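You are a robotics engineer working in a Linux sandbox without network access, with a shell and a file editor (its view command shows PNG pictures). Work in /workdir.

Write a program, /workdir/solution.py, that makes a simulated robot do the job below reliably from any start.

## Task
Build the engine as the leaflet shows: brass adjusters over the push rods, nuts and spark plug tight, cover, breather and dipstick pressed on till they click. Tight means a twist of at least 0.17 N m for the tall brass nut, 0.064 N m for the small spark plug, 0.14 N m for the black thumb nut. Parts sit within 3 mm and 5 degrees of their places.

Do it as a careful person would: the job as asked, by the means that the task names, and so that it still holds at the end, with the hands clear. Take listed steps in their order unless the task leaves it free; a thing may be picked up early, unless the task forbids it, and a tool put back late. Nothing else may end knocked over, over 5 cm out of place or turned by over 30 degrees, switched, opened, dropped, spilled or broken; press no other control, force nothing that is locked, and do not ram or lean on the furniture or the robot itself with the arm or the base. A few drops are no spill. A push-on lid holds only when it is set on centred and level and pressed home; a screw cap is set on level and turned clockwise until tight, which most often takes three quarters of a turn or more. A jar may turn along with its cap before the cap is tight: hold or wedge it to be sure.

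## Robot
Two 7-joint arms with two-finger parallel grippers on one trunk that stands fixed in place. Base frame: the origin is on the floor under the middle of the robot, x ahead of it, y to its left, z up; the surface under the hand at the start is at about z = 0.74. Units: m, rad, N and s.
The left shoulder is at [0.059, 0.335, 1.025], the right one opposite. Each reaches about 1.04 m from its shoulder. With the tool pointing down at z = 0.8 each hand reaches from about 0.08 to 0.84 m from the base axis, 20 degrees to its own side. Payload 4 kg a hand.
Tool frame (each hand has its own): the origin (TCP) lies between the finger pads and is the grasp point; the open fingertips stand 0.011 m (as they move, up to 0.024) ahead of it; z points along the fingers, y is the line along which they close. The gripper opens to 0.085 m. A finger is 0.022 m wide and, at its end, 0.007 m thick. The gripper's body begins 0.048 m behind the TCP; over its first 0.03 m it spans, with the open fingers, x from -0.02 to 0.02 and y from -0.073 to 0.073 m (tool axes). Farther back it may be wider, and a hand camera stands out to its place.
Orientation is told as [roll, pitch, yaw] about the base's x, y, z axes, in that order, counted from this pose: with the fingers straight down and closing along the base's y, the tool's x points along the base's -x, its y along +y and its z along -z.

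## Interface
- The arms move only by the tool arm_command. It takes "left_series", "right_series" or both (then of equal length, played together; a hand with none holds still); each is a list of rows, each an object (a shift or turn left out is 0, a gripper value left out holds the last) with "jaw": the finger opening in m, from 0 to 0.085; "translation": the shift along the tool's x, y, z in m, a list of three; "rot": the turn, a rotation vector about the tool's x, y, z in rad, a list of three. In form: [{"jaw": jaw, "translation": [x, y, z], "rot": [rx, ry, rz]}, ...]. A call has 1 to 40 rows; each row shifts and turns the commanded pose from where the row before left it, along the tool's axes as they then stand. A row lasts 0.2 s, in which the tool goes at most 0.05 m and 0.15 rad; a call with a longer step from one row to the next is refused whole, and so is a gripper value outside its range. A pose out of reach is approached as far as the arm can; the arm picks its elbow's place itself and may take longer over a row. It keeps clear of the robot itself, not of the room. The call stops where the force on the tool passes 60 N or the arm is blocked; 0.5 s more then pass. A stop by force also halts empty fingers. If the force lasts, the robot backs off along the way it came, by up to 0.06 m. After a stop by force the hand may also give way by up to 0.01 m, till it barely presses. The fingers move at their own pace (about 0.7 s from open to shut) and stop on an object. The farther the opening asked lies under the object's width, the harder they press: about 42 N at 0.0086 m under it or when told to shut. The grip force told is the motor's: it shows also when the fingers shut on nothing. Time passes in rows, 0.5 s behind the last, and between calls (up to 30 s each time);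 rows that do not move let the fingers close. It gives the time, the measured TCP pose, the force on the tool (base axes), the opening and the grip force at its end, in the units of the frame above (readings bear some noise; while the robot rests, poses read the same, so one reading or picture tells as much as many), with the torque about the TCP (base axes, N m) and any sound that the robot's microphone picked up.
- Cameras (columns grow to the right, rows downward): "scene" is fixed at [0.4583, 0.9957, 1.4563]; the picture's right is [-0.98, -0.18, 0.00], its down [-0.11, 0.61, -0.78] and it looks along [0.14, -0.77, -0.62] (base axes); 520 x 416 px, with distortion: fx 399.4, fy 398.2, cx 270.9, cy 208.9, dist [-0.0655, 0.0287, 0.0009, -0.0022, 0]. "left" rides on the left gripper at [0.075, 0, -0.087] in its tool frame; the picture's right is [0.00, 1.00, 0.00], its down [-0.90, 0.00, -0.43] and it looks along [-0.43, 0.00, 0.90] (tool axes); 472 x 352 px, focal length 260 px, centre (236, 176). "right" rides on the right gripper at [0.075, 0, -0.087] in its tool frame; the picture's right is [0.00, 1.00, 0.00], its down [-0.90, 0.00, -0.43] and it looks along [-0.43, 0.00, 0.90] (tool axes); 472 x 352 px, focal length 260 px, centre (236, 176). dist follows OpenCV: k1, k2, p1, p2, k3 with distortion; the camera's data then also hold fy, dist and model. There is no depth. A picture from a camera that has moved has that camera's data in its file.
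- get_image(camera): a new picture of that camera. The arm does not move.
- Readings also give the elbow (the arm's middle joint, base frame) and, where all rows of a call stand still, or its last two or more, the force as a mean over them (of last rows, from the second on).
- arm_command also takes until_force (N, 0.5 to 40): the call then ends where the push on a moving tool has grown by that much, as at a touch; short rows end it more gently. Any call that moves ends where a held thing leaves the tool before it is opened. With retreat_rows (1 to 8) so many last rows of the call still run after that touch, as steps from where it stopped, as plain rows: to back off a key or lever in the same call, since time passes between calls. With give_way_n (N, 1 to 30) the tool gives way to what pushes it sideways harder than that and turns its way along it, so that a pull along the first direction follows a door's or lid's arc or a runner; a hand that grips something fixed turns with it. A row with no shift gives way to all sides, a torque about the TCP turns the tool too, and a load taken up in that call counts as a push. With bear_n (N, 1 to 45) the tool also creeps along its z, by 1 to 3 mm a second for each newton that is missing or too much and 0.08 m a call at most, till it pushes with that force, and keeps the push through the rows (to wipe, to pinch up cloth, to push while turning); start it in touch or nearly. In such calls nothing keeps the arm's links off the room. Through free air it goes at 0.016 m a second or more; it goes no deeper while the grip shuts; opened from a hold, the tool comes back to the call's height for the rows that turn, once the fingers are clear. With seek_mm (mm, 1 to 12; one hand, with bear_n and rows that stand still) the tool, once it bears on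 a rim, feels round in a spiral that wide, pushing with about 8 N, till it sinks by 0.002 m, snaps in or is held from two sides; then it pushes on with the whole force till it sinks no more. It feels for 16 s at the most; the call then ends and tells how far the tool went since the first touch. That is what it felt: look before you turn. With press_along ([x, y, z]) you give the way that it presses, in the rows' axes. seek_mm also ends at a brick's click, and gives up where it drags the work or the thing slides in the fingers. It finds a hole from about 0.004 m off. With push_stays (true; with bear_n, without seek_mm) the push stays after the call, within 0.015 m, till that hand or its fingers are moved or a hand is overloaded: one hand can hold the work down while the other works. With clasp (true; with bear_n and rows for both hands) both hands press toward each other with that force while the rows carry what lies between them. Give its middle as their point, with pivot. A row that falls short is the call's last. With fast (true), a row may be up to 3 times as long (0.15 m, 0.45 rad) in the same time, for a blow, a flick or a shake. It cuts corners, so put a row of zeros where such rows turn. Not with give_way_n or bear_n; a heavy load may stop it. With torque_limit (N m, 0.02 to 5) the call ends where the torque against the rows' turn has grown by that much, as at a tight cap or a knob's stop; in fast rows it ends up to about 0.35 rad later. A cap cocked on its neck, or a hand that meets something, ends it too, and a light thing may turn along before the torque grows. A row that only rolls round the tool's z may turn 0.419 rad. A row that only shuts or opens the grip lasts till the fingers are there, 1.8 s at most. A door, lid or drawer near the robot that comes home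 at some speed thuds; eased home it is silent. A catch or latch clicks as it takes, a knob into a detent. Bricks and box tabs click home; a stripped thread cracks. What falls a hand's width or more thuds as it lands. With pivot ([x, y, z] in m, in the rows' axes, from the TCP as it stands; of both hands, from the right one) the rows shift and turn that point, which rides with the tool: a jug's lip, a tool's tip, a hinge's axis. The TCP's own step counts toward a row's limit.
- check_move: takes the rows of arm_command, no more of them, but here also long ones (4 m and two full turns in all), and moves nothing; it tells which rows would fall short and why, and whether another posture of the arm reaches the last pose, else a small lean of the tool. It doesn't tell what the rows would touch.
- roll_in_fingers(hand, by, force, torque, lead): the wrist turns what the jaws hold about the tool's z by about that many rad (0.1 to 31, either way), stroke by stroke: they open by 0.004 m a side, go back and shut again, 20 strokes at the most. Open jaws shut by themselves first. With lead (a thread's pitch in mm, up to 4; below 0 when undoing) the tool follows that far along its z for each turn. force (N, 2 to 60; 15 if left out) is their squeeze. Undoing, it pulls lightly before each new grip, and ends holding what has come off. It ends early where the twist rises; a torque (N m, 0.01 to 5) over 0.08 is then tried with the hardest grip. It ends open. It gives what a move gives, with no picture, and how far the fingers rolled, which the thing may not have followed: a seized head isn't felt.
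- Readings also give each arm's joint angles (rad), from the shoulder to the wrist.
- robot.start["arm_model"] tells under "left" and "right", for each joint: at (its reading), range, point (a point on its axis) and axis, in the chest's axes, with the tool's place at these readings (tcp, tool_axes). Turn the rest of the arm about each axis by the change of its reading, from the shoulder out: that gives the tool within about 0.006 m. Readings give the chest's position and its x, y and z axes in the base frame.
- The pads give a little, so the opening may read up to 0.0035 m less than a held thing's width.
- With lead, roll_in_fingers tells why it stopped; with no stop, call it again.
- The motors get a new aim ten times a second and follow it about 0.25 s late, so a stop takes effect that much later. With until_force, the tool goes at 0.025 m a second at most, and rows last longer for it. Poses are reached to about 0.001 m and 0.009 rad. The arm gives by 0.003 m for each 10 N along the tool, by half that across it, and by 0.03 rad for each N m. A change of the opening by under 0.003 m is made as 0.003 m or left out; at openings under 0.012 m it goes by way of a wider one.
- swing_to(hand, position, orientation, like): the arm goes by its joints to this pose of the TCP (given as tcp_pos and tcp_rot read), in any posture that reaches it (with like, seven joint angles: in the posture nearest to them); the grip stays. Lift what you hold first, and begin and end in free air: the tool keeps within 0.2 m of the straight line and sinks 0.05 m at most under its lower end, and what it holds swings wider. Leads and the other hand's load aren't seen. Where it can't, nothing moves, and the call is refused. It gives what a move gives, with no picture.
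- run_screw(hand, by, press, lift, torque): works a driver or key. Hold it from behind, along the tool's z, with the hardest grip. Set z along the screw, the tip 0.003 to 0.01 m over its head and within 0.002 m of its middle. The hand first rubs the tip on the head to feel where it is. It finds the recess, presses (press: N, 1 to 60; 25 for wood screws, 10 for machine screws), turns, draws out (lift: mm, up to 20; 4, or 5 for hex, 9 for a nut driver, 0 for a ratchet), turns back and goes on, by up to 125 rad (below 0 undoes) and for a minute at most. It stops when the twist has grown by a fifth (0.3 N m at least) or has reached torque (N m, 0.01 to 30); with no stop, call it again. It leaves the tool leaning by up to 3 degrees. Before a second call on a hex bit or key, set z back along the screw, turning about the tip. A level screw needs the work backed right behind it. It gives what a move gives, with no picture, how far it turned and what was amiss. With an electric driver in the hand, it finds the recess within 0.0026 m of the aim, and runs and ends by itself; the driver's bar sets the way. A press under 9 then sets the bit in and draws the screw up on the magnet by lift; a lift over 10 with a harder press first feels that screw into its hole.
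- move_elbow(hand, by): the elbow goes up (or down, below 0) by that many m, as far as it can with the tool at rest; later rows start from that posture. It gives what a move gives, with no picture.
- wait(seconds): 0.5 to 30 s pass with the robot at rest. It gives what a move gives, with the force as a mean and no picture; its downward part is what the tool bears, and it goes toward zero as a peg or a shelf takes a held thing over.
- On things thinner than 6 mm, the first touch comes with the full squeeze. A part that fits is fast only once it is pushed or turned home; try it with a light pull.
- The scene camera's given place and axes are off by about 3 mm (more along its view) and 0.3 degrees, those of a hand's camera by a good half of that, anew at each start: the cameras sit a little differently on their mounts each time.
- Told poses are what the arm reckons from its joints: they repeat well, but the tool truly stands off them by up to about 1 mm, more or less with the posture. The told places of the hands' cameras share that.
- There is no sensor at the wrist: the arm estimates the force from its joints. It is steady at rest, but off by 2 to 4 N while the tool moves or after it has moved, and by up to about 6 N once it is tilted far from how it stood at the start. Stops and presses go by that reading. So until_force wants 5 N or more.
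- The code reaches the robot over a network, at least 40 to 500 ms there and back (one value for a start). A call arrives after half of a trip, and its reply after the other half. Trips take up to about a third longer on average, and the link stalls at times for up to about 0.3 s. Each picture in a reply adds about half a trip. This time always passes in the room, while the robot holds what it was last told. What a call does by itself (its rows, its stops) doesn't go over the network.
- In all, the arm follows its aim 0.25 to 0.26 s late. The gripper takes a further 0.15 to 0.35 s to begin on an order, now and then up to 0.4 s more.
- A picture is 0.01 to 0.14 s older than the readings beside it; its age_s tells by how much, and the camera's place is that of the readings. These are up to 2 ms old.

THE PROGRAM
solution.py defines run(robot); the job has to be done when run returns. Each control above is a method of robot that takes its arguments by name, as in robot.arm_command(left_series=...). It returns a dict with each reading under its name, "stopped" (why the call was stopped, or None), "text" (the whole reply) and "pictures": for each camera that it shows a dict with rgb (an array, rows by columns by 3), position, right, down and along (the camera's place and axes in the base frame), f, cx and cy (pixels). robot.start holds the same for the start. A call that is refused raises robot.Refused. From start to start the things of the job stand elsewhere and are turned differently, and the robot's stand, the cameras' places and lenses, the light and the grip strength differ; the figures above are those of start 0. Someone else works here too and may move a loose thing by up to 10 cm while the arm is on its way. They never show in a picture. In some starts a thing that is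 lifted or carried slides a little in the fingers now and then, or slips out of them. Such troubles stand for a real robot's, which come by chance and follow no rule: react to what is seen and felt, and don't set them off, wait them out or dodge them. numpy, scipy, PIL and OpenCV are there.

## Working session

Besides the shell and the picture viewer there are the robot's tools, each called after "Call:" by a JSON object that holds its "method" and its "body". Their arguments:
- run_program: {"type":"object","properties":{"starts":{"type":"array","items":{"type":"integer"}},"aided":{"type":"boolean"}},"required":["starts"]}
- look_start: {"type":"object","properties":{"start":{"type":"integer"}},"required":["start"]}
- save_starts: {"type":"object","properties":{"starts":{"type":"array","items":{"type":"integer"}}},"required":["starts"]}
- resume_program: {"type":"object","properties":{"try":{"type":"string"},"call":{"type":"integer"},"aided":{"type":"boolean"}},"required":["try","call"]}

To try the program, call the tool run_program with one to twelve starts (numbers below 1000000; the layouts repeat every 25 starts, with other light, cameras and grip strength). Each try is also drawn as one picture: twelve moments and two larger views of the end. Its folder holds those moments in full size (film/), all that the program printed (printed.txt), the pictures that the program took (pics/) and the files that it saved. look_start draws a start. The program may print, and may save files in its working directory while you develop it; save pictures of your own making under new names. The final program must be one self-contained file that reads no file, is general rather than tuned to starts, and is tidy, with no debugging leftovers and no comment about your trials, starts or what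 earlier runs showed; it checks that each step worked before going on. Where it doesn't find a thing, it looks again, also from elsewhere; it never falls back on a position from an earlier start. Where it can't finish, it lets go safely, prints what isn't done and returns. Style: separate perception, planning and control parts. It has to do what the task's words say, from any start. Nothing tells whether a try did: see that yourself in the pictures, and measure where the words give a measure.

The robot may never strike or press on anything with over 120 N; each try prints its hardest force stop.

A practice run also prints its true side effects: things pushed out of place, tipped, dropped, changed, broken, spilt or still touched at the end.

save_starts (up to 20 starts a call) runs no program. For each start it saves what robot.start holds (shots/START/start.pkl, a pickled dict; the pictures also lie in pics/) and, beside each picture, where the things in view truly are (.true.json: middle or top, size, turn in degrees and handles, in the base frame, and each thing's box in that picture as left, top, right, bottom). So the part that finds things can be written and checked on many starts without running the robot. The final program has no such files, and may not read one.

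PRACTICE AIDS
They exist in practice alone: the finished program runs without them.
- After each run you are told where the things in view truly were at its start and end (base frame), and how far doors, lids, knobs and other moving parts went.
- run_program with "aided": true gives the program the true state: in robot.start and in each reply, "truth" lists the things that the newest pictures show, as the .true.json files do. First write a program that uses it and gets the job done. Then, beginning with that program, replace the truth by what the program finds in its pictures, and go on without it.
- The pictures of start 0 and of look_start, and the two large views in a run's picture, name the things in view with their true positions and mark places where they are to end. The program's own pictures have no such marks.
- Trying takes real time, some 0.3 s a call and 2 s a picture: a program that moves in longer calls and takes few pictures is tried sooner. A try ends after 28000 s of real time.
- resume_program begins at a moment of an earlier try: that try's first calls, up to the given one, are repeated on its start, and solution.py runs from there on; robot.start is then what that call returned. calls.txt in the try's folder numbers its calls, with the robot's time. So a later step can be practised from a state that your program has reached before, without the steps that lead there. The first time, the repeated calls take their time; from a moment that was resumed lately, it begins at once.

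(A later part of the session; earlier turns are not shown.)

```bash
cd /workdir; cat src/25_gripper.py src/30_parts.py src/35_steps.py
```

```text
# --- The gripper, in the tool's frame ---

ALONG_Y = turn(x=math.pi / 2)  # for solids that lie on their side: their z runs along -y
BOTH_FINGERS = (np.eye(4), turn(z=math.pi))
FULLY_OPEN = 0.085
CAMERA_MOUNT = shift(0.075, 0, -0.087) @ turn(y=-25.49 * DEG) @ turn(z=math.pi / 2)
OPEN_PADS = Shape(*[solid for finger in BOTH_FINGERS for solid in (
    Solid((-10.9, 10.9), (-35, 10.5), (42.7, 44.2), 2.5, frame=finger @ ALONG_Y),
    Solid((-10.9, 10.9), (-35, 10.5), (44.2, 49.5), 2.5, frame=finger @ ALONG_Y, edges="ts"),
    Solid((-14, 14), (-60, -24.5), (42, 72), frame=finger @ ALONG_Y, edges=""))], spacing=1.0)
HAND_BODY = [Solid((-20, 20), (-40, 40), (-80, -49)), Solid((-32, 32), (-40, 40), (-105, -75), 12),
             rod(80, (-180, -100)), rod(96, (-350, -180)), Solid((-57, -30), (-22, 22), (-127, -87)),
             Solid((35, 99), (-18, 18), (-121, -86)), Solid((35, 83), (-51, 51), (-179, -139))]


def fingertip(opening):
    """How far the fingertips stand ahead of the TCP; they advance on an arc as they close."""
    return math.sqrt(0.0575 ** 2 - (opening / 2 - 0.0056) ** 2) - 0.0335


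def link(start, end, half_width, finger):
    """A bar of the finger's linkage between two joints, given as (y, z) in mm."""
    run = np.subtract(end, start)
    frame = finger @ shift(0, *np.array(start) * MM) @ turn(x=-math.atan2(*run))
    return Solid((-half_width, half_width), (-6.5, 6.5), (-6, np.linalg.norm(run) + 6), frame=frame)


@lru_cache(maxsize=None)
def fingers(opening_mm):
    """Both fingers with their links at this opening."""
    inside, tip = opening_mm / 2, fingertip(opening_mm * MM) / MM
    bend = 0.8 * (1 - opening_mm / 85)
    inner, outer = (inside + 7.5, tip - 45), (inside + 25.5, tip - 51)
    knuckle = (30.6 + 31.7 * math.cos(bend - 0.12), -84 + 31.7 * math.sin(bend - 0.12))
    return Shape(*[solid for finger in BOTH_FINGERS for solid in (
        Solid((-11, 11), (inside, inside + 7), (tip - 38, tip), frame=finger),
        Solid((-8, 8), (inside + 7, inside + 13), (tip - 40, tip - 7), frame=finger),
        link((13, -78), inner, 20, finger), link(inner, outer, 14, finger),
        link(outer, knuckle, 14, finger), link((30.6, -84), knuckle, 12, finger))])


# --- The kit. A part's frame has its origin under the middle of its bore or axis, and lies
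# --- parallel to the engine's once the part is fitted: z up, the push rods toward -x.

TABLE = 0.74
STUDS = [(x, y) for x in (30, -30) for y in (40, -40)]
VALVE_LINES = (10.5, -10.5)
ROCKER_STUD, PLUG_HOLE, OIL_TUBE, NIPPLE = (-22, 0), (30, 0), (-32, -108), (30, -108)


ROUND = 24  # the symmetry of a round part
UPRIGHT, LYING, UPSIDE_DOWN = np.eye(4), turn(y=-math.pi / 2), turn(x=math.pi)
ON_ANY_SIDE = (UPRIGHT, LYING, turn(y=math.pi / 2), turn(x=math.pi / 2), turn(x=-math.pi / 2), UPSIDE_DOWN)


class Part(Shape):
    """A named shape. symmetry counts the turns about z that leave it as it was; attitudes
    are the ways that it can lie, the usual one first; it may be set down in the first steady ones."""

    def __init__(self, name, *solids, spacing=1.2, symmetry=1, attitudes=(UPRIGHT,), steady=2):
        super().__init__(*solids, spacing=spacing)
        self.name, self.symmetry = name, symmetry
        self.rests = [shift(*-apply(attitude, self.middle)[:2], -apply(attitude, self.hull)[:, 2].min())
                      @ attitude for attitude in attitudes]
        self.steady_rests = self.rests[:steady]

    def can_turn(self, place):
        """Whether a turn about the vertical makes a difference to it at this pose."""
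        return self.symmetry != ROUND or abs(place[2, 2]) < 0.9

    def look_alikes(self, place):
        """The turns about the vertical after which it looks much the same, but is not."""
        if self.symmetry == ROUND:
            return (0, math.pi) if self.can_turn(place) else (0,)
        return np.arange(4 // self.symmetry) * math.pi / 2

    def seen_from_above(self, rest):
        """Coloured points on it and their colours, and points just outside its outline."""
        points, colours = self.visible_patches(rest, 10 * UP, most=40)
        edges = apply(rest, self.visible_edges(10 * rest[2, :3])[0])
        outline = cv2.convexHull(edges[:, :2].astype(np.float32))[:, 0]
        halo, tangents = along_outline(outline, 0.04)
        heights = edges[np.linalg.norm(edges[:, :2] - halo[:, None], axis=2).argmin(1), 2]
        halo = lifted(halo, heights) + np.cross(lifted(tangents), UP) * min(4 * MM + 0.1 * self.radius, 0.015)
        return points, colours, halo


def flange(zs, **looks):
    return Solid((-60, 46), (-52, 52), zs, 8, **looks)


def plate(name, height, colour, *marks, **traits):
    """A flange with the bore, the push rods' window and the holes for the studs."""
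    return Part(name, flange((0, height), colour=colour, edges="t"), hole(41.3, height), *marks,
                Solid((-51.3, -34.7), (-18.2, 18.2), (height, height), 3, edges="t"),
                *[hole(6.5, height, x, y) for x, y in STUDS], spacing=2.5, **traits)


def walls(xs, ys, zs, thickness):
    spans = [((x, x + thickness), ys) for x in (xs[0], xs[1] - thickness)]
    spans += [(xs, (y, y + thickness)) for y in (ys[0], ys[1] - thickness)]
    return [Solid(*span, zs, colour="metal", edges="") for span in spans]


CRANKCASE = Part(
    "crankcase",
    Solid((-79, 70), (-143, 124), (0, 6), colour="red", edges="tb"),
    Solid((-78, -68), (-50, 50), (5, 6.2), edges=""),
    Solid((-68, 58), (-62, 62), (6, 70), 14, edges=""),
    Solid((-54, 54), (-128, -50), (6, 46), 12, edges=""),
    flange((70, 80), colour="metal", edges="t"),
    rod(40.5, (80, 117), edges="ts"),
    rod(73.5, (-101.7, -77.7), 0, 46.7, colour="black", frame=ALONG_Y),
    rod(20, (-110, -62), 0, 46.7, edges="", frame=ALONG_Y),
    rod(19.8, (46, 94.7), *OIL_TUBE, edges="ts"), hole(10.7, 94.7, *OIL_TUBE),
    rod(18, (46, 68), *NIPPLE, edges="ts"), rod(9.6, (68, 80), *NIPPLE, edges=""),
    *[hole(10.7, 80, -43, y) for y in VALVE_LINES],
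    *[rod(11, (6, 12), x, y, edges="") for x in (-69, 60) for y in (-133, 114)],
    *[rod(5.5, (80, 177), x, y, edges="ts") for x, y in STUDS], spacing=3)
SOCKETS = [(105, 20, 12.3, 14), (63, 20, 12.3, 14), (21, 18, 10.5, 17),  # y, outside, inside, top
           (-21, 14.5, 6.5, 33), (-63, 14.5, 6.5, 33), (-105, 20, 11.5, 51)]
RACK = Part(
    "rack", Solid((-20.2, 20.2), (-124, 124), (0, 3.5), colour="slate", edges="t"),
    *[rod(outside, (3.5, top), 0, y, edges="ts" if top > 20 else "") for y, outside, _, top in SOCKETS],
    *[hole(inside, top, 0, y) for y, _, inside, top in SOCKETS], spacing=2.5)
GASKET_REST = Part(
    "gasket rest", Solid((-24, 24), (-126, 126), (0, 2), colour="wood", edges="t"),
    *[Solid((-45, 45), (y - 4, y + 4), (2, 12), colour="wood", edges="t") for y in (-97, -39, 39, 97)],
    spacing=4, symmetry=2)
LEAFLET = Part(
    "leaflet", Solid((0, 304), (-213, 213), (-2, 0), colour="white", edges="t", frame=turn(y=-60 * DEG)),
    Solid((5, 200), (-215, 215), (0, 8), edges=""), spacing=8)

FOLLOWER = Part(
    "cam follower",
    rod(11, (0, 12), colour="metal", edges="bs"), rod(11.5, (12, 14.7), edges="tb"),
    rod(11.5, (14.7, 27), colour="metal", edges="s"), rod(10.7, (27, 28), colour="metal", edges="t"),
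    spacing=1, symmetry=ROUND, attitudes=(UPRIGHT, LYING))
BASE_GASKET = plate("base gasket", 1.5, "yellow")
HEAD_GASKET = plate("head gasket", 1.5, "copper")
BARREL = plate("barrel", 56, "black", hole(44.5, 56))
HEAD = Part(
    "cylinder head", flange((0, 26), colour="metal", edges="t"), *[hole(6.5, 26, x, y) for x, y in STUDS],
    hole(9.5, 26, *PLUG_HOLE), hole(19, 26, *PLUG_HOLE), rod(5.5, (26, 69), *ROCKER_STUD, edges="ts"),
    *walls((-58, 14), (-24, 24), (26, 34), 4), *walls((-54.6, 10.6), (-20.5, 20.5), (26, 41.5), 2.7),
    Solid((-54.6, 10.6), (-20.5, 20.5), (41.5, 41.5), 3, edges="t"),
    Solid((-51.9, 7.9), (-17.8, 17.8), (41.5, 41.5), 1, edges="t"),
    *[hole(6, 26, -43, y) for y in VALVE_LINES], *[rod(15, (26, 41), 0, y, edges="t") for y in VALVE_LINES],
    spacing=2.5)
NUT = Part(
    "brass nut", rod(14.7, (0, 16.9), colour="yellow"), rod(22, (16.9, 30), colour="yellow"), hole(5.7, 30),
    symmetry=ROUND, attitudes=(LYING, UPRIGHT, UPSIDE_DOWN))
SPARK_PLUG = Part(
    "spark plug", rod(10, (0, 10), edges="bs"), rod(17, (10, 21), colour="metal", edges="s"),
    rod(12.4, (21, 57), colour="white", edges="ts"), rod(5.8, (57, 66), colour="metal", edges="ts"),
    symmetry=ROUND, attitudes=(LYING,))
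PUSH_ROD = Part("push rod", rod(5.7, (0, 92), colour="metal"), symmetry=ROUND, attitudes=(LYING,))
ROCKER = Part(
    "rocker", Solid((-8.1, 8.1), (-6.6, 6.6), (0, 32.3), 1.5, "metal", "t"), hole(5.9, 32.3),
    *[Solid(xs, (y - 3.8, y + 3.8), (-8, 0), colour="black", edges="t", frame=shift(z=0.030) @ turn(y=slope))
      for y in VALVE_LINES for xs, slope in (((-25, 1), -0.2), ((-1, 24), 0.2))],
    *[rod(7.8, (25, 30.4), -20.5, y, colour="yellow", edges="t") for y in VALVE_LINES])
THUMB_NUT = Part(
    "thumb nut", rod(14, (0, 3.5), colour="black", edges="b"), rod(21.7, (3.5, 14), colour="black"),
    hole(5.8, 14), symmetry=ROUND, attitudes=(UPRIGHT, LYING, UPSIDE_DOWN))
COVER = Part(
    "rocker cover", Solid((-35.6, 35.6), (-23.7, 23.7), (0, 43), 4, "red"),
    *[Solid((-27, 27), (y - 1.5, y + 1.5), (43, 45), edges="t") for y in (-12, -4, 4, 12)],
    spacing=2.5, symmetry=2, attitudes=ON_ANY_SIDE, steady=4)
DIPSTICK = Part(
    "dipstick", rod(4.5, (0, 35.5), colour="metal", edges="s"), rod(11, (35.5, 44.5), colour="black", edges="s"),
    rod(19.3, (44.5, 63.7), colour="yellow"), symmetry=ROUND, attitudes=(LYING,))
BREATHER = Part(
    "breather", rod(17.4, (0, 10), colour="black", edges="bs"), rod(28.7, (10, 13), edges=""),
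    rod(27.9, (13, 26), colour="blue", edges="bs"), rod(28.7, (26, 29.2), colour="metal", edges="t"),
    symmetry=ROUND, attitudes=(UPRIGHT, LYING, UPSIDE_DOWN))

# Where parts stand in the rack, as y and the height of the foot.
RACKED = {SPARK_PLUG: ((21, 7),), PUSH_ROD: ((-21, 5), (-63, 5))}
GASKETS, GASKET_LEVEL = (BASE_GASKET, HEAD_GASKET), 12 * MM


# --- How each part can be held, and the steps of the leaflet ---

@dataclass(eq=False)
class Hold:
    """The tool's pose in a part's frame and the opening on it; the jaws may open wider by play.
    In a rough hold the part may turn as the fingers close."""
    tool: np.ndarray
    width: float
    play: float
    cost: float
    rough: bool = False


def holds(point, width, bites, yaws=(0,), pitches=(0,), play=14, cost=0.0):
    """Holds about a point of a part, in mm and degrees. Each bite tells how far that point
    lies aside of the pads' middle and how far behind their tips."""
    deepest = max(depth for _, depth in bites)
    return [Hold(tool_pose(np.array(point) * MM, yaw * DEG, pitch * DEG)
                 @ shift(aside * MM, 0, depth * MM - fingertip(width * MM)),
                 width * MM, play * MM, cost + 0.06 * abs(aside) + 0.2 * (deepest - depth))
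            for aside, depth in bites for yaw in yaws for pitch in pitches]


def either_way(*angles):
    return sorted({sign * angle for angle in angles for sign in (1, -1)})


BITES = ((0, 7), (5, 7), (-5, 7), (0, 4), (6, 2.5), (-6, 2.5))
SLANTS = either_way(0, 15, 30, 45, 60, 75, 90)
ANY_SLANT = SLANTS + either_way(105, 120, 135)
GASKET_HOLDS = holds((-55.6, 0, 0), 8.9, ((0, 5.5), (5, 5.5), (-5, 5.5)), either_way(90), play=6)
HOLDS = {
    FOLLOWER: holds((0, 0, 23), 11.8, BITES, pitches=SLANTS),
    BASE_GASKET: GASKET_HOLDS,
    BARREL: holds((-26.5, 0, 45), 14.9, ((0, 7),), either_way(90), play=6),
    HEAD_GASKET: GASKET_HOLDS,
    HEAD: holds((-8, 0, 27), 47.9, ((0, 0),), (0, 180)) + holds((-8, 0, 29), 47.9, ((0, 0),), (0, 180), (12, -12), cost=2),
    NUT: holds((0, 0, 24), 22.1, BITES, pitches=ANY_SLANT),
    SPARK_PLUG: holds((0, 0, 48), 11.9, BITES, pitches=SLANTS),
    PUSH_ROD: (holds((0, 0, 84), 5.9, ((0, 7),), pitches=SLANTS)
               + holds((0, 0, 78), 5.9, ((0, 2.2),), pitches=(90, -90), cost=1)),
    ROCKER: holds((0, 0, 26), 28.4, ((0, 7), (0, 4), (7, 6), (-7, 6)), (0, 180), SLANTS),
    THUMB_NUT: (holds((0, 0, 10), 21.5, BITES, pitches=SLANTS)
                + holds((0, 0, 5), 21.5, ((0, 1),), pitches=(135, -135), cost=1)),
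    COVER: (holds((0, 0, 34), 47.9, ((0, 10), (0, 5)), pitches=either_way(0, 15, 30, 45))
            + holds((0, 0, 22), 47.9, ((0, 3),), pitches=either_way(45, 90, 135), cost=1)
            + holds((0, 0, 22), 71.2, ((0, 3),), (90,), either_way(0, 45, 90, 135), play=12, cost=2)),
    DIPSTICK: holds((0, 0, 55), 19.3, BITES, pitches=SLANTS + either_way(105, 120)),
    BREATHER: holds((0, 0, 22), 28.4, BITES, pitches=ANY_SLANT),
}


class Step:
    """One part to fit. Heights are those of its foot in the engine's frame, in mm.

    The way in begins at the mouth. A light push takes the part down to rest, or else to its
    seat; from rest it is screwed on with the torque, or pressed on. It may fall the last
    drop mm by itself. The host is the thing to aim by.
    """

    def __init__(self, part, at, seat, mouth, host, rest=None, drop=0, torque=None):
        self.part, self.host, self.torque = part, host, torque
        self.seat = shift(*np.array([*at, seat]) * MM)
        self.travel = 0.0 if rest is None else (rest - seat) * MM
        self.way_in, self.drop = (mouth - seat) * MM - self.travel, drop * MM


THREAD_PITCH = 1 * MM
STEPS = [
    *[Step(FOLLOWER, (-43, y), 63, 80, CRANKCASE, drop=8) for y in VALVE_LINES],
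    Step(BASE_GASKET, (0, 0), 80, 177, CRANKCASE, drop=22),
    Step(BARREL, (0, 0), 81.5, 177, CRANKCASE),
    Step(HEAD_GASKET, (0, 0), 137.5, 177, CRANKCASE, drop=10),
    Step(HEAD, (0, 0), 139, 177, CRANKCASE),
    *[Step(NUT, STUDS[k], 165, 177, HEAD, rest=171, torque=0.28) for k in (0, 3, 1, 2)],
    Step(SPARK_PLUG, PLUG_HOLE, 154, 165, HEAD, rest=159, torque=0.12),
    *[Step(PUSH_ROD, (-43, y), 91, 165, HEAD, drop=25) for y in VALVE_LINES],
    Step(ROCKER, ROCKER_STUD, 165, 208, HEAD, drop=4),
    Step(THUMB_NUT, ROCKER_STUD, 197, 208, HEAD, rest=203, torque=0.25),
    Step(COVER, ROCKER_STUD, 173, 181, HEAD, rest=175.5),
    Step(DIPSTICK, OIL_TUBE, 50, 59.2, CRANKCASE, rest=52.5),
    Step(BREATHER, NIPPLE, 69.7, 80, CRANKCASE, rest=71.3),
]
```

```bash
cd /workdir; cat src/40_vision.py src/45_world.py
```

```text
# =============================================================================
# Perception: pictures, and finding shapes in them by their colours and edges.
# =============================================================================

class Picture:
    """A picture with its camera's pose and, once that is known, the gripper that shows in it."""

    def __init__(self, data):
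        axes = np.column_stack([data["right"], data["down"], data["along"]])
        self.stand_at(pose(data["position"], Rotation.from_matrix(axes).as_matrix()))
        self.focal = data["f"]
        self.centre = np.array([data["cx"], data["cy"]]) - 0.5
        self.rgb = np.asarray(data["rgb"], np.float32)
        self.size = np.array(self.rgb.shape[1::-1])
        self.tones = cv2.GaussianBlur(np.log(self.rgb + 25), (0, 0), 0.5)
        self.gripper = None

    def stand_at(self, camera):
        self.camera, self.eye, self.to_camera = camera, camera[:3, 3], inverse(camera)

    def project(self, points):
        local = apply(self.to_camera, points)
        return local[..., :2] / np.maximum(local[..., 2:], 1e-3) * self.focal + self.centre

    def frames(self, points, border=3):
        pixels = self.project(points)
        return ((pixels > border) & (pixels < self.size - 1 - border)).all(-1)

    def shows(self, points, things=()):
        """Which of the points are in the picture, hidden neither by the gripper nor by the things."""
        shown = self.frames(points)
        for screen in filter(None, [self.gripper, *things]):
            shown[shown] = ~screen.hides(points[shown], self.eye)
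        return shown

    def share_of(self, shape, place, things=()):
        """How much (0 to 1) of the side that the shape turns to the camera is in view."""
        points = shape.visible_patches(place, self.eye, most=20)[0]
        return self.shows(points, things).sum() / max(len(points), 1)

    def outline(self, shape, place, things=()):
        """The edge points of the shape that show, with their pixels and normals in the picture."""
        points, tangents = shape.visible_edges(apply(inverse(place), self.eye))
        shown = self.shows(apply(place, points), things)
        points, tangents = points[shown], tangents[shown]
        pixels = self.project(apply(place, points))
        runs = unit(self.project(apply(place, points + 0.1 * MM * tangents)) - pixels)
        return points, pixels, runs[:, ::-1] * [1, -1]

    @cached_property
    def colour_maps(self):
        """For each of the colours, how well each pixel matches it, with the mat as the yardstick."""
        logs = np.log(cv2.GaussianBlur(self.rgb, (0, 0), 0.6) + 8)
        tints = np.stack([logs[..., 0] - logs[..., 1], logs[..., 2] - logs[..., 1], logs[..., 1]])
        greenish = (np.abs(tints[0] + 0.22) < 0.11) & (np.abs(tints[1] + 0.18) < 0.13)
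        mat = np.median(tints[:, greenish], 1) if greenish.mean() > 0.02 else np.array([-0.22, -0.18, 4.8])
        tints = (tints - mat[:, None, None]).astype(np.float32)
        maps = [np.prod([np.clip(0.5 + np.minimum(tint - low, high - tint) / softness, 0, 1)
                         for tint, (low, high), softness in zip(tints, ranges, (0.08, 0.08, 0.25))], 0)
                for ranges in COLOURS.values()]
        return np.array(maps, np.float16)

    def discounted(self, things):
        """The same picture, but where the things may account for the colours, these count for
        less, and the mat is not missed."""
        masks = {is_red: np.zeros(self.size[::-1], np.uint8) for is_red in (False, True)}
        for thing in [self.gripper, *things]:
            for body in thing.shape.bodies:
                corners = apply(thing.pose, body.corners)
                if apply(self.to_camera, corners)[:, 2].min() > 0.01:
                    outline = cv2.convexHull(np.rint(self.project(corners)).astype(np.int32))
                    cv2.fillConvexPoly(masks[body.colour == "red"], outline, 1)
        anything, red = (cv2.dilate(mask, np.ones((5, 5))) > 0 for mask in masks.values())
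        other = copy.copy(self)
        other.edge_maps, other.colour_maps = self.edge_maps, self.colour_maps.copy()
        for colour, layer in zip(COLOURS, other.colour_maps):
            layer[anything | red if colour == "red" else anything] *= 0.65
        other.colour_maps[COLOUR_NUMBERS["mat"], anything | red] = 0.8
        return other

    @cached_property
    def edge_maps(self):
        """For each of twelve normals, how clearly an edge runs across it at each pixel."""
        across, down = (cv2.Scharr(self.tones, cv2.CV_32F, *d) / 32 for d in ((1, 0), (0, 1)))
        xx, xy, yy = ((a * b).sum(2) for a, b in ((across, across), (across, down), (down, down)))
        angles = np.arange(12) * math.pi / 6
        maps = [((xx - yy) * math.cos(a) + 2 * xy * math.sin(a)) / (xx + yy + 0.06 ** 2) for a in angles]
        return np.array([cv2.GaussianBlur(m, (0, 0), 0.8) for m in maps], np.float16)

    def look_up(self, maps, layers, points):
        """The maps' values, each point in its own layer, where the points fall."""
        pixels = np.clip(np.rint(self.project(points)), 0, self.size - 1).astype(int)
        return maps[layers, pixels[..., 1], pixels[..., 0]].astype(np.float32)

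    def edge_scores(self, shape, place, shifts, things=()):
        """How well the shape's edges lie on the picture's after each shift, and how many show."""
        points, _, normals = self.outline(shape, place, things)
        if len(points) < 8:
            return np.zeros(len(shifts)), 0
        some = some_of(np.arange(len(points)), 160)
        layers = np.rint(np.arctan2(normals[some, 1], normals[some, 0]) * 12 / math.pi).astype(int) % 12
        moved = apply(place, points[some]) + shifts[:, None]
        return self.look_up(self.edge_maps, layers, moved).mean(1), len(points)

    def colour_scores(self, shape, place, shifts, things=()):
        """How well the shape's colours match the picture's after each shift, and how many show."""
        points, colours = shape.visible_patches(place, self.eye)
        shown = self.shows(points, things)
        if not shown.any():
            return np.zeros(len(shifts)), 0
        return self.look_up(self.colour_maps, colours[shown], points[shown] + shifts[:, None]).mean(1), shown.sum()

    def nearest_edges(self, pixels, normals, reach):
        """For each pixel, how far along its normal an edge lies, and how clear that is (0 to 1)."""
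        steps = np.arange(-2 * math.ceil(reach) - 2, 2 * math.ceil(reach) + 3) / 2
        lines = pixels[:, None] + steps[:, None] * normals[:, None]
        aside = normals[:, None, ::-1] * [1, -1]
        profiles = sum(sample(self.tones, lines + k * aside) for k in (-0.8, 0, 0.8)) / 3
        slopes = np.linalg.norm(profiles[:, 2:] - profiles[:, :-2], axis=2)
        before, here, after = slopes[:, :-2], slopes[:, 1:-1], slopes[:, 2:]
        clarity = np.where((here >= before) & (here > after), here ** 2 / (here ** 2 + 0.12 ** 2), 0)
        offsets = steps[2:-2] + 0.25 * (after - before) / np.maximum(2 * here - before - after, 1e-6)
        best = np.argmax(clarity * np.sqrt(here) * np.exp(-(steps[2:-2] / reach) ** 2), 1)
        rows = np.arange(len(pixels))
        return np.clip(offsets[rows, best], -reach - 1, reach + 1), clarity[rows, best]


def sample(image, pixels):
    """The image's values at an array (rows by columns by 2) of pixels."""
    return cv2.remap(image, pixels.astype(np.float32), None, cv2.INTER_LINEAR,
                     borderMode=cv2.BORDER_REPLICATE)


def grid(spans, step, axes=np.eye(3)):
    """Shifts on a grid that reaches this far to both sides along each of the axes."""
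    lines = [np.arange(-round(span / step), round(span / step) + 1) * step for span in spans]
    return np.stack(np.meshgrid(*lines), -1).reshape(-1, len(spans)) @ axes[:, :len(spans)].T


@dataclass
class Sighting:
    """A pose for a shape, with how well its edges and its colours (0 to 1) bear it out."""
    pose: np.ndarray
    edges: float
    colours: float

    @property
    def score(self):
        return math.sqrt(max(self.edges, 0) * self.colours)


class View:
    """What some pictures show between the things that are known to be there."""

    def __init__(self, pictures, things=()):
        self.pictures, self.things = list(pictures), list(things)

    def scores(self, shape, place, shifts=np.zeros((1, 3))):
        """How well the edges and how well the colours match after each of the shifts."""
        means = []
        for measure in (Picture.edge_scores, Picture.colour_scores):
            results = [measure(picture, shape, place, shifts, self.things) for picture in self.pictures]
            total = sum((scores * count for scores, count in results), np.zeros(len(shifts)))
            means.append(total / max(sum(count for _, count in results), 1))
        return means

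    def judge(self, shape, place):
        edges, colours = self.scores(shape, place)
        return Sighting(place, float(edges[0]), float(colours[0]))

    def best_of(self, shape, places, shifts, costs=0.0):
        """The best match among the poses after any of the shifts."""
        best = []
        for place in places:
            edges, colours = self.scores(shape, place, shifts)
            totals = edges + 0.5 * colours - costs
            best.append((totals.max(), shift(*shifts[totals.argmax()]) @ place))
        return max(best, key=lambda pair: pair[0])[1]

    def fit(self, shape, guess, freedom, about=None, reaches=(3, 2, 1.5, 1.5)):
        """Moves the shape from the guess until its edges lie on those of the pictures.

        freedom is the spread allowed in three shifts and three turns, in the axes of about
        (by default the base's, at the shape's middle); 0 holds that one fixed.
        """
        about = shift(*apply(guess, shape.middle)) if about is None else about
        held, spread = inverse(about) @ guess, np.array(freedom, float)
        basis = np.diag(spread)[spread > 0]

        def placed(values):
            twist = values @ basis
            return about @ shift(*twist[:3]) @ turn(*twist[3:]) @ held

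        values = np.zeros(len(basis))
        for reach in reaches:
            nudged = [placed(values + 0.01 * nudge) for nudge in np.eye(len(basis))]
            slopes, offsets, clarity = self._edge_offsets(shape, placed(values), nudged, reach)
            slopes, step = slopes / 0.01, np.zeros(len(basis))
            for _ in range(4):
                weights = clarity / (1 + ((offsets - slopes @ step) / (0.4 * reach)) ** 2) ** 2
                step = np.linalg.solve(slopes.T * weights @ slopes + np.eye(len(basis)),
                                       slopes.T @ (weights * offsets) - values)
            values = values + step
        return placed(values)

    def _edge_offsets(self, shape, place, nudged, reach):
        """For each edge point: how far each nudged pose moves it, and the edge found near it."""
        rows = [(np.zeros((0, len(nudged))), np.zeros(0), np.zeros(0))]
        for picture in self.pictures:
            points, pixels, normals = picture.outline(shape, place, self.things)
            if len(points):
                moved = np.array([picture.project(apply(other, points)) - pixels for other in nudged])
                rows.append((np.sum(moved * normals, 2).T, *picture.nearest_edges(pixels, normals, reach)))
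        return [np.concatenate(column) for column in zip(*rows)]

    def best_for(self, part, place, count=3):
        """The view through those of its pictures that show the part fullest and closest."""
        middle = apply(place, part.middle)

        def worth(picture):
            return picture.share_of(part, place, self.things) / np.linalg.norm(picture.eye - middle)

        return View(sorted(self.pictures, key=worth, reverse=True)[:count], self.things)

    def settle(self, part, place, reach, spin):
        """A sighting of a part that rests within reach and within the angle spin of this pose."""
        turns = part.can_turn(place)
        while True:
            middle, step = apply(place, part.middle), max(reach / 7, 0.6 * MM)
            angles = np.linspace(-spin, spin, 5) if turns else [0]
            places = [spun(place, angle, middle) for angle in angles]
            place = self.best_of(part, places, grid([reach] * 2, step))
            if reach < 7 * MM and (spin < 0.15 or not turns):
                break
            reach, spin = reach / 2, spin / 2.5
        return self.judge(part, self.fit(part, place, (3 * MM, 3 * MM, 0, 0, 0, 0.05 * turns)))

    def candidates(self, part, rest, spots, most):
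        """Rough poses, the likeliest first, for the part lying like rest on one of the spots:
        its colours show inside its outline, and the mat outside."""
        points, colours, halo = part.seen_from_above(rest)
        main = np.bincount(colours).argmax()
        own = points[colours == main]
        anchor = own[np.argmin(np.linalg.norm(own - own.mean(0), axis=1) + 1.2 * np.maximum(own[:, 2] - 0.06, 0))]
        centring = shift(-anchor[0], -anchor[1], 0)
        seen = self._matches(spots + UP * anchor[2], main)
        likely = np.nansum(seen, 0) > 0.3 * np.maximum(np.isfinite(seen).sum(0), 1)
        spots, shown = spots[likely], np.isfinite(seen[:, likely])
        if not len(spots):
            return []
        count = max(24, round(part.radius / (5 * MM))) if part.can_turn(rest) else 1
        frames = [turn(z=2 * math.pi * k / count) @ centring for k in range(count)]
        scores = np.array([self._mean_match(spots, shown, apply(frame, points), colours)
                           * self._mean_match(spots, shown, apply(frame, halo), COLOUR_NUMBERS["mat"])
                           for frame in frames])
        found = []
        while len(found) < most and scores.max() > 0.15:
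            row, column = np.unravel_index(scores.argmax(), scores.shape)
            found.append(shift(*spots[column]) @ frames[row] @ rest)
            scores[:, np.linalg.norm(spots - spots[column], axis=1) < min(0.5 * part.radius, 0.04)] = 0
        return found

    def _matches(self, points, colour):
        """For each picture and point, how well it has the colour; not a number where it is hidden."""
        matches = np.array([picture.look_up(picture.colour_maps, colour, points) for picture in self.pictures])
        promising = matches.max(0) > 0.4
        for picture, row in zip(self.pictures, matches):
            shown = promising.copy()
            shown[promising] = picture.shows(points[promising], self.things)
            row[~shown] = np.nan
        return matches

    def _mean_match(self, spots, shown, offsets, colours):
        """For each spot, how well the points round it have their colours in the pictures that show it."""
        total, count = np.zeros(len(spots)), np.full(len(spots), 0.3 * len(offsets))
        for picture, mask in zip(self.pictures, shown):
            probes = spots[mask, None] + offsets
            inside = picture.frames(probes)
            total[mask] += np.sum(picture.look_up(picture.colour_maps, colours, probes) * inside, 1)
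            count[mask] += inside.sum(1)
        return total / count

    def search(self, part, rest, spots, most):
        """Sightings of the part lying like rest on one of the spots."""
        return [self.best_for(part, rough).identify(part, rough, min(3 * MM + part.radius / 4, 0.025))
                for rough in self.candidates(part, rest, spots, most)]

    def identify(self, part, rough, reach):
        """A sighting of the part within reach of the rough pose, which may be the wrong way round."""
        guesses = [spun(rough, angle, apply(rough, part.middle)) for angle in part.look_alikes(rough)]
        return max((self.settle(part, guess, reach, min(reach / part.radius, 0.4)) for guess in guesses),
                   key=lambda sighting: sighting.score)


class Camera:
    """A hand's camera. It sits a little off the place that its pictures tell."""

    def __init__(self):
        self.told_mount = self.mount = CAMERA_MOUNT

    def calibrate(self, shots, tools):
        """Learns the true mount from how the open fingers show in shots from these tool poses."""
        view = View(Picture(shot) for shot in shots)
        told = [apply(inverse(tool), picture.eye) for tool, picture in zip(tools, view.pictures)]
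        self.told_mount = pose(np.mean(told, 0), CAMERA_MOUNT[:3, :3])
        for picture in view.pictures:
            picture.stand_at(CAMERA_MOUNT)
        shifts = grid([9 * MM] * 3, 0.75 * MM)
        scores = sum(picture.edge_scores(OPEN_PADS, np.eye(4), shifts)[0] for picture in view.pictures)
        pads = view.fit(OPEN_PADS, shift(*shifts[scores.argmax()]), [20 * MM] * 3 + [0.002] * 3,
                        reaches=(2, 1.5, 1.5, 1.5))
        self.mount = inverse(pads) @ CAMERA_MOUNT

    def picture(self, shot, opening):
        picture = Picture(shot)
        tool = picture.camera @ inverse(self.told_mount)
        picture.stand_at(tool @ self.mount)
        picture.gripper = Thing(fingers(round(opening / MM)), tool)
        return picture


def sight_load(picture, load):
    """A sighting, in the tool's frame, of the thing in the fingers. It may have slid between
    the pads or turned about the line along which they close."""
    view, tool, part = View([picture]), picture.gripper.pose, load.shape
    pads = tool @ shift(z=0.015)

    def refined(guess, looseness):
        freedom = np.array([MM, 0.2 * MM, MM, 0.003, 0.01, 0.003]) * looseness
        return view.judge(part, view.fit(part, guess, freedom, about=pads))

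    best = refined(tool @ load.pose, 0.5)
    if best.score < 0.7:
        guesses = [pads @ turn(y=angle) @ inverse(pads) @ tool @ load.pose for angle in np.arange(-6, 7) * 4 * DEG]
        shifts = grid((6 * MM, 9 * MM), MM, tool[:3, [0, 2]])
        slid = refined(view.best_of(part, guesses, shifts, 8 * np.linalg.norm(shifts, axis=1)), 1)
        best = slid if slid.score > best.score + 0.05 else best
    return Sighting(inverse(tool) @ best.pose, best.edges, best.colours)


class HeightMap:
    """How high the things reach at each place of the bench, each grown sideways by a margin."""

    CORNER, EXTENT = np.array([0.1, -0.8]), np.array([1.0, 1.7])

    def __init__(self, things, margin, floor=TABLE):
        self.cell = max(margin / 4, MM)
        self.heights = np.full((self.EXTENT / self.cell).astype(int), floor, np.float32)
        for thing in things:
            points = apply(thing.pose, thing.shape.skin)
            np.maximum.at(self.heights, self._cells(points), points[:, 2].astype(np.float32))
        size = 2 * round(margin / self.cell) + 1
        disc = cv2.getStructuringElement(cv2.MORPH_ELLIPSE if size > 3 else cv2.MORPH_RECT, (size, size))
        self.heights = cv2.dilate(self.heights, disc)

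    def _cells(self, points):
        return tuple(np.clip(((points[..., axis] - self.CORNER[axis]) / self.cell).astype(np.int32),
                             0, self.heights.shape[axis] - 1) for axis in (0, 1))

    def under(self, points):
        return self.heights[self._cells(points)]

    def clearance(self, frames, points):
        """For each of the frames, how far its points stay above the things."""
        frames = np.asarray(frames, np.float32).reshape(-1, 4, 4)
        least = [np.zeros(0)]
        for first in range(0, len(frames), 100):
            batch = frames[first:first + 100]
            placed = points.astype(np.float32) @ batch[:, :3, :3].transpose(0, 2, 1) + batch[:, None, :3, 3]
            least.append((placed[..., 2] - self.under(placed)).min(1))
        return np.concatenate(least)


class Bench:
    """What is known to be where, and how pictures bring that up to date."""

    MIDDLE, SPANS = np.array([0.61, 0.05, TABLE]), (0.39, 0.68)
    FIXTURES = (CRANKCASE, LEAFLET, RACK, GASKET_REST)
    SEARCH_ORDER = (CRANKCASE, LEAFLET, RACK, *GASKETS, GASKET_REST, BARREL, HEAD, COVER, SPARK_PLUG, PUSH_ROD,
                    BREATHER, DIPSTICK, NUT, ROCKER, THUMB_NUT, FOLLOWER)
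    SURE, DOUBTFUL = 0.55, 0.4  # scores of sightings

    def __init__(self):
        self.fixed, self.loose = [], []
        self.dismissed = []  # things that a closer look did not bear out

    def things(self, without=None):
        return [thing for thing in self.fixed + self.loose if thing is not without]

    def the(self, part):
        """The fixture or the fitted part of this kind."""
        return next((thing for thing in self.fixed if thing.shape is part), None)

    def missing(self):
        wanted = Counter([*self.FIXTURES, *(step.part for step in STEPS)])
        return wanted - Counter(thing.shape for thing in self.things())

    def search(self, pictures, around=MIDDLE, spans=SPANS):
        """Adds what is missing, as far as the pictures show it in this area."""
        for part in self.SEARCH_ORDER:
            count = self.missing()[part]
            for sighting in self._sightings(part, count, pictures, around, spans) if count else ():
                thing = Thing(part, sighting.pose)
                if self.missing()[part] and sighting.score > self.DOUBTFUL - 0.05 and not self._overlaps(thing):
                    (self.fixed if part in self.FIXTURES else self.loose).append(thing)

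    def _sightings(self, part, count, pictures, around, spans):
        """Sightings of the part, the best first; other attitudes than the usual one are tried at need."""
        things, rack, usual = self.things(), self.the(RACK), []
        view = View([picture.discounted(things) for picture in pictures], things)
        spots = self._spots(part, around, spans)
        rests = [raised(UPRIGHT, GASKET_LEVEL)] * (part in GASKETS) + part.rests
        if part in RACKED and rack:
            for y, foot in RACKED[part]:
                place = rack.pose @ shift(0, y * MM, foot * MM)
                usual.append(View(pictures, things).best_for(part, place).settle(part, place, 2 * MM, 0))
        else:
            usual = view.search(part, rests.pop(0), spots, count + 3)
        ranked = [(sighting.score + 0.15, sighting) for sighting in usual]
        if sum(sighting.score > self.SURE for sighting in usual) < count:
            ranked += [(sighting.score, sighting) for rest in rests
                       for sighting in view.search(part, rest, spots, count + 2)]
        ranked = [(rank - 0.15 * self._dismissals(Thing(part, sighting.pose)), sighting) for rank, sighting in ranked]
        return [sighting for _, sighting in sorted(ranked, key=lambda pair: -pair[0])]

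    def _dismissals(self, thing):
        return sum(other.shape is thing.shape and other.distance(thing.middle) < 5 * MM for other in self.dismissed)

    def _spots(self, part, around, spans):
        """Places where the part could lie: on the mat, or on something hardly higher."""
        spots = around + grid(spans, np.clip(part.radius / 7, 2.5 * MM, 12 * MM))
        supports = [] if part in self.FIXTURES else self.things(without=self.the(GASKET_REST))
        spots[:, 2] = HeightMap(supports, MM).under(spots)
        return spots[spots[:, 2] < TABLE + 7 * MM]

    def _overlaps(self, thing):
        points = apply(thing.pose, some_of(thing.shape.skin, 200))
        return any(np.mean(other.distance(points) < 0) > 0.2 for other in self.loose)

    def review(self, thing, pictures, reach=6 * MM):
        """Corrects the pose of a loose thing, or forgets it if it has gone. True if it is there."""
        view = View(pictures, self.things(without=thing))
        sighting = view.settle(thing.shape, thing.pose, reach, reach / thing.shape.radius)
        if sighting.score < self.DOUBTFUL:
            self.loose.remove(thing)
            self.dismissed.append(thing)
            return False
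        thing.pose = sighting.pose
        return True

    def in_view(self, picture, within=math.inf):
        """The loose things that the picture should show nearly whole, from no farther than this."""
        return [thing for thing in self.loose if np.linalg.norm(thing.middle - picture.eye) < within
                and picture.share_of(thing.shape, thing.pose, self.things(without=thing)) > 0.8]

    def seat(self, step):
        return self.the(CRANKCASE).pose @ step.seat

    def refine(self, fixture, pictures):
        view = View(pictures, self.things(without=fixture))
        fixture.pose = view.fit(fixture.shape, fixture.pose, (3 * MM, 3 * MM, 0, 0, 0, 0.03))

    def drift(self, host, picture, others=()):
        """The small shift from where the host is held to be to where this picture shows it."""
        thing = self.the(host)
        view = View([picture], [*self.things(without=thing), *others])
        seen = view.fit(host, thing.pose, (0.7 * MM, 0.7 * MM, 0.3 * MM, 0, 0, 0.004))
        return seen @ inverse(thing.pose)

    def sight_at(self, part, place, pictures):
        """A sighting of the part close to this pose on the engine."""
        view = View(pictures, self.things())
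        freedom = (MM, MM, 2 * MM, 0.01, 0.01, 0.03 * part.can_turn(place))
        return view.judge(part, view.fit(part, place, freedom))
```

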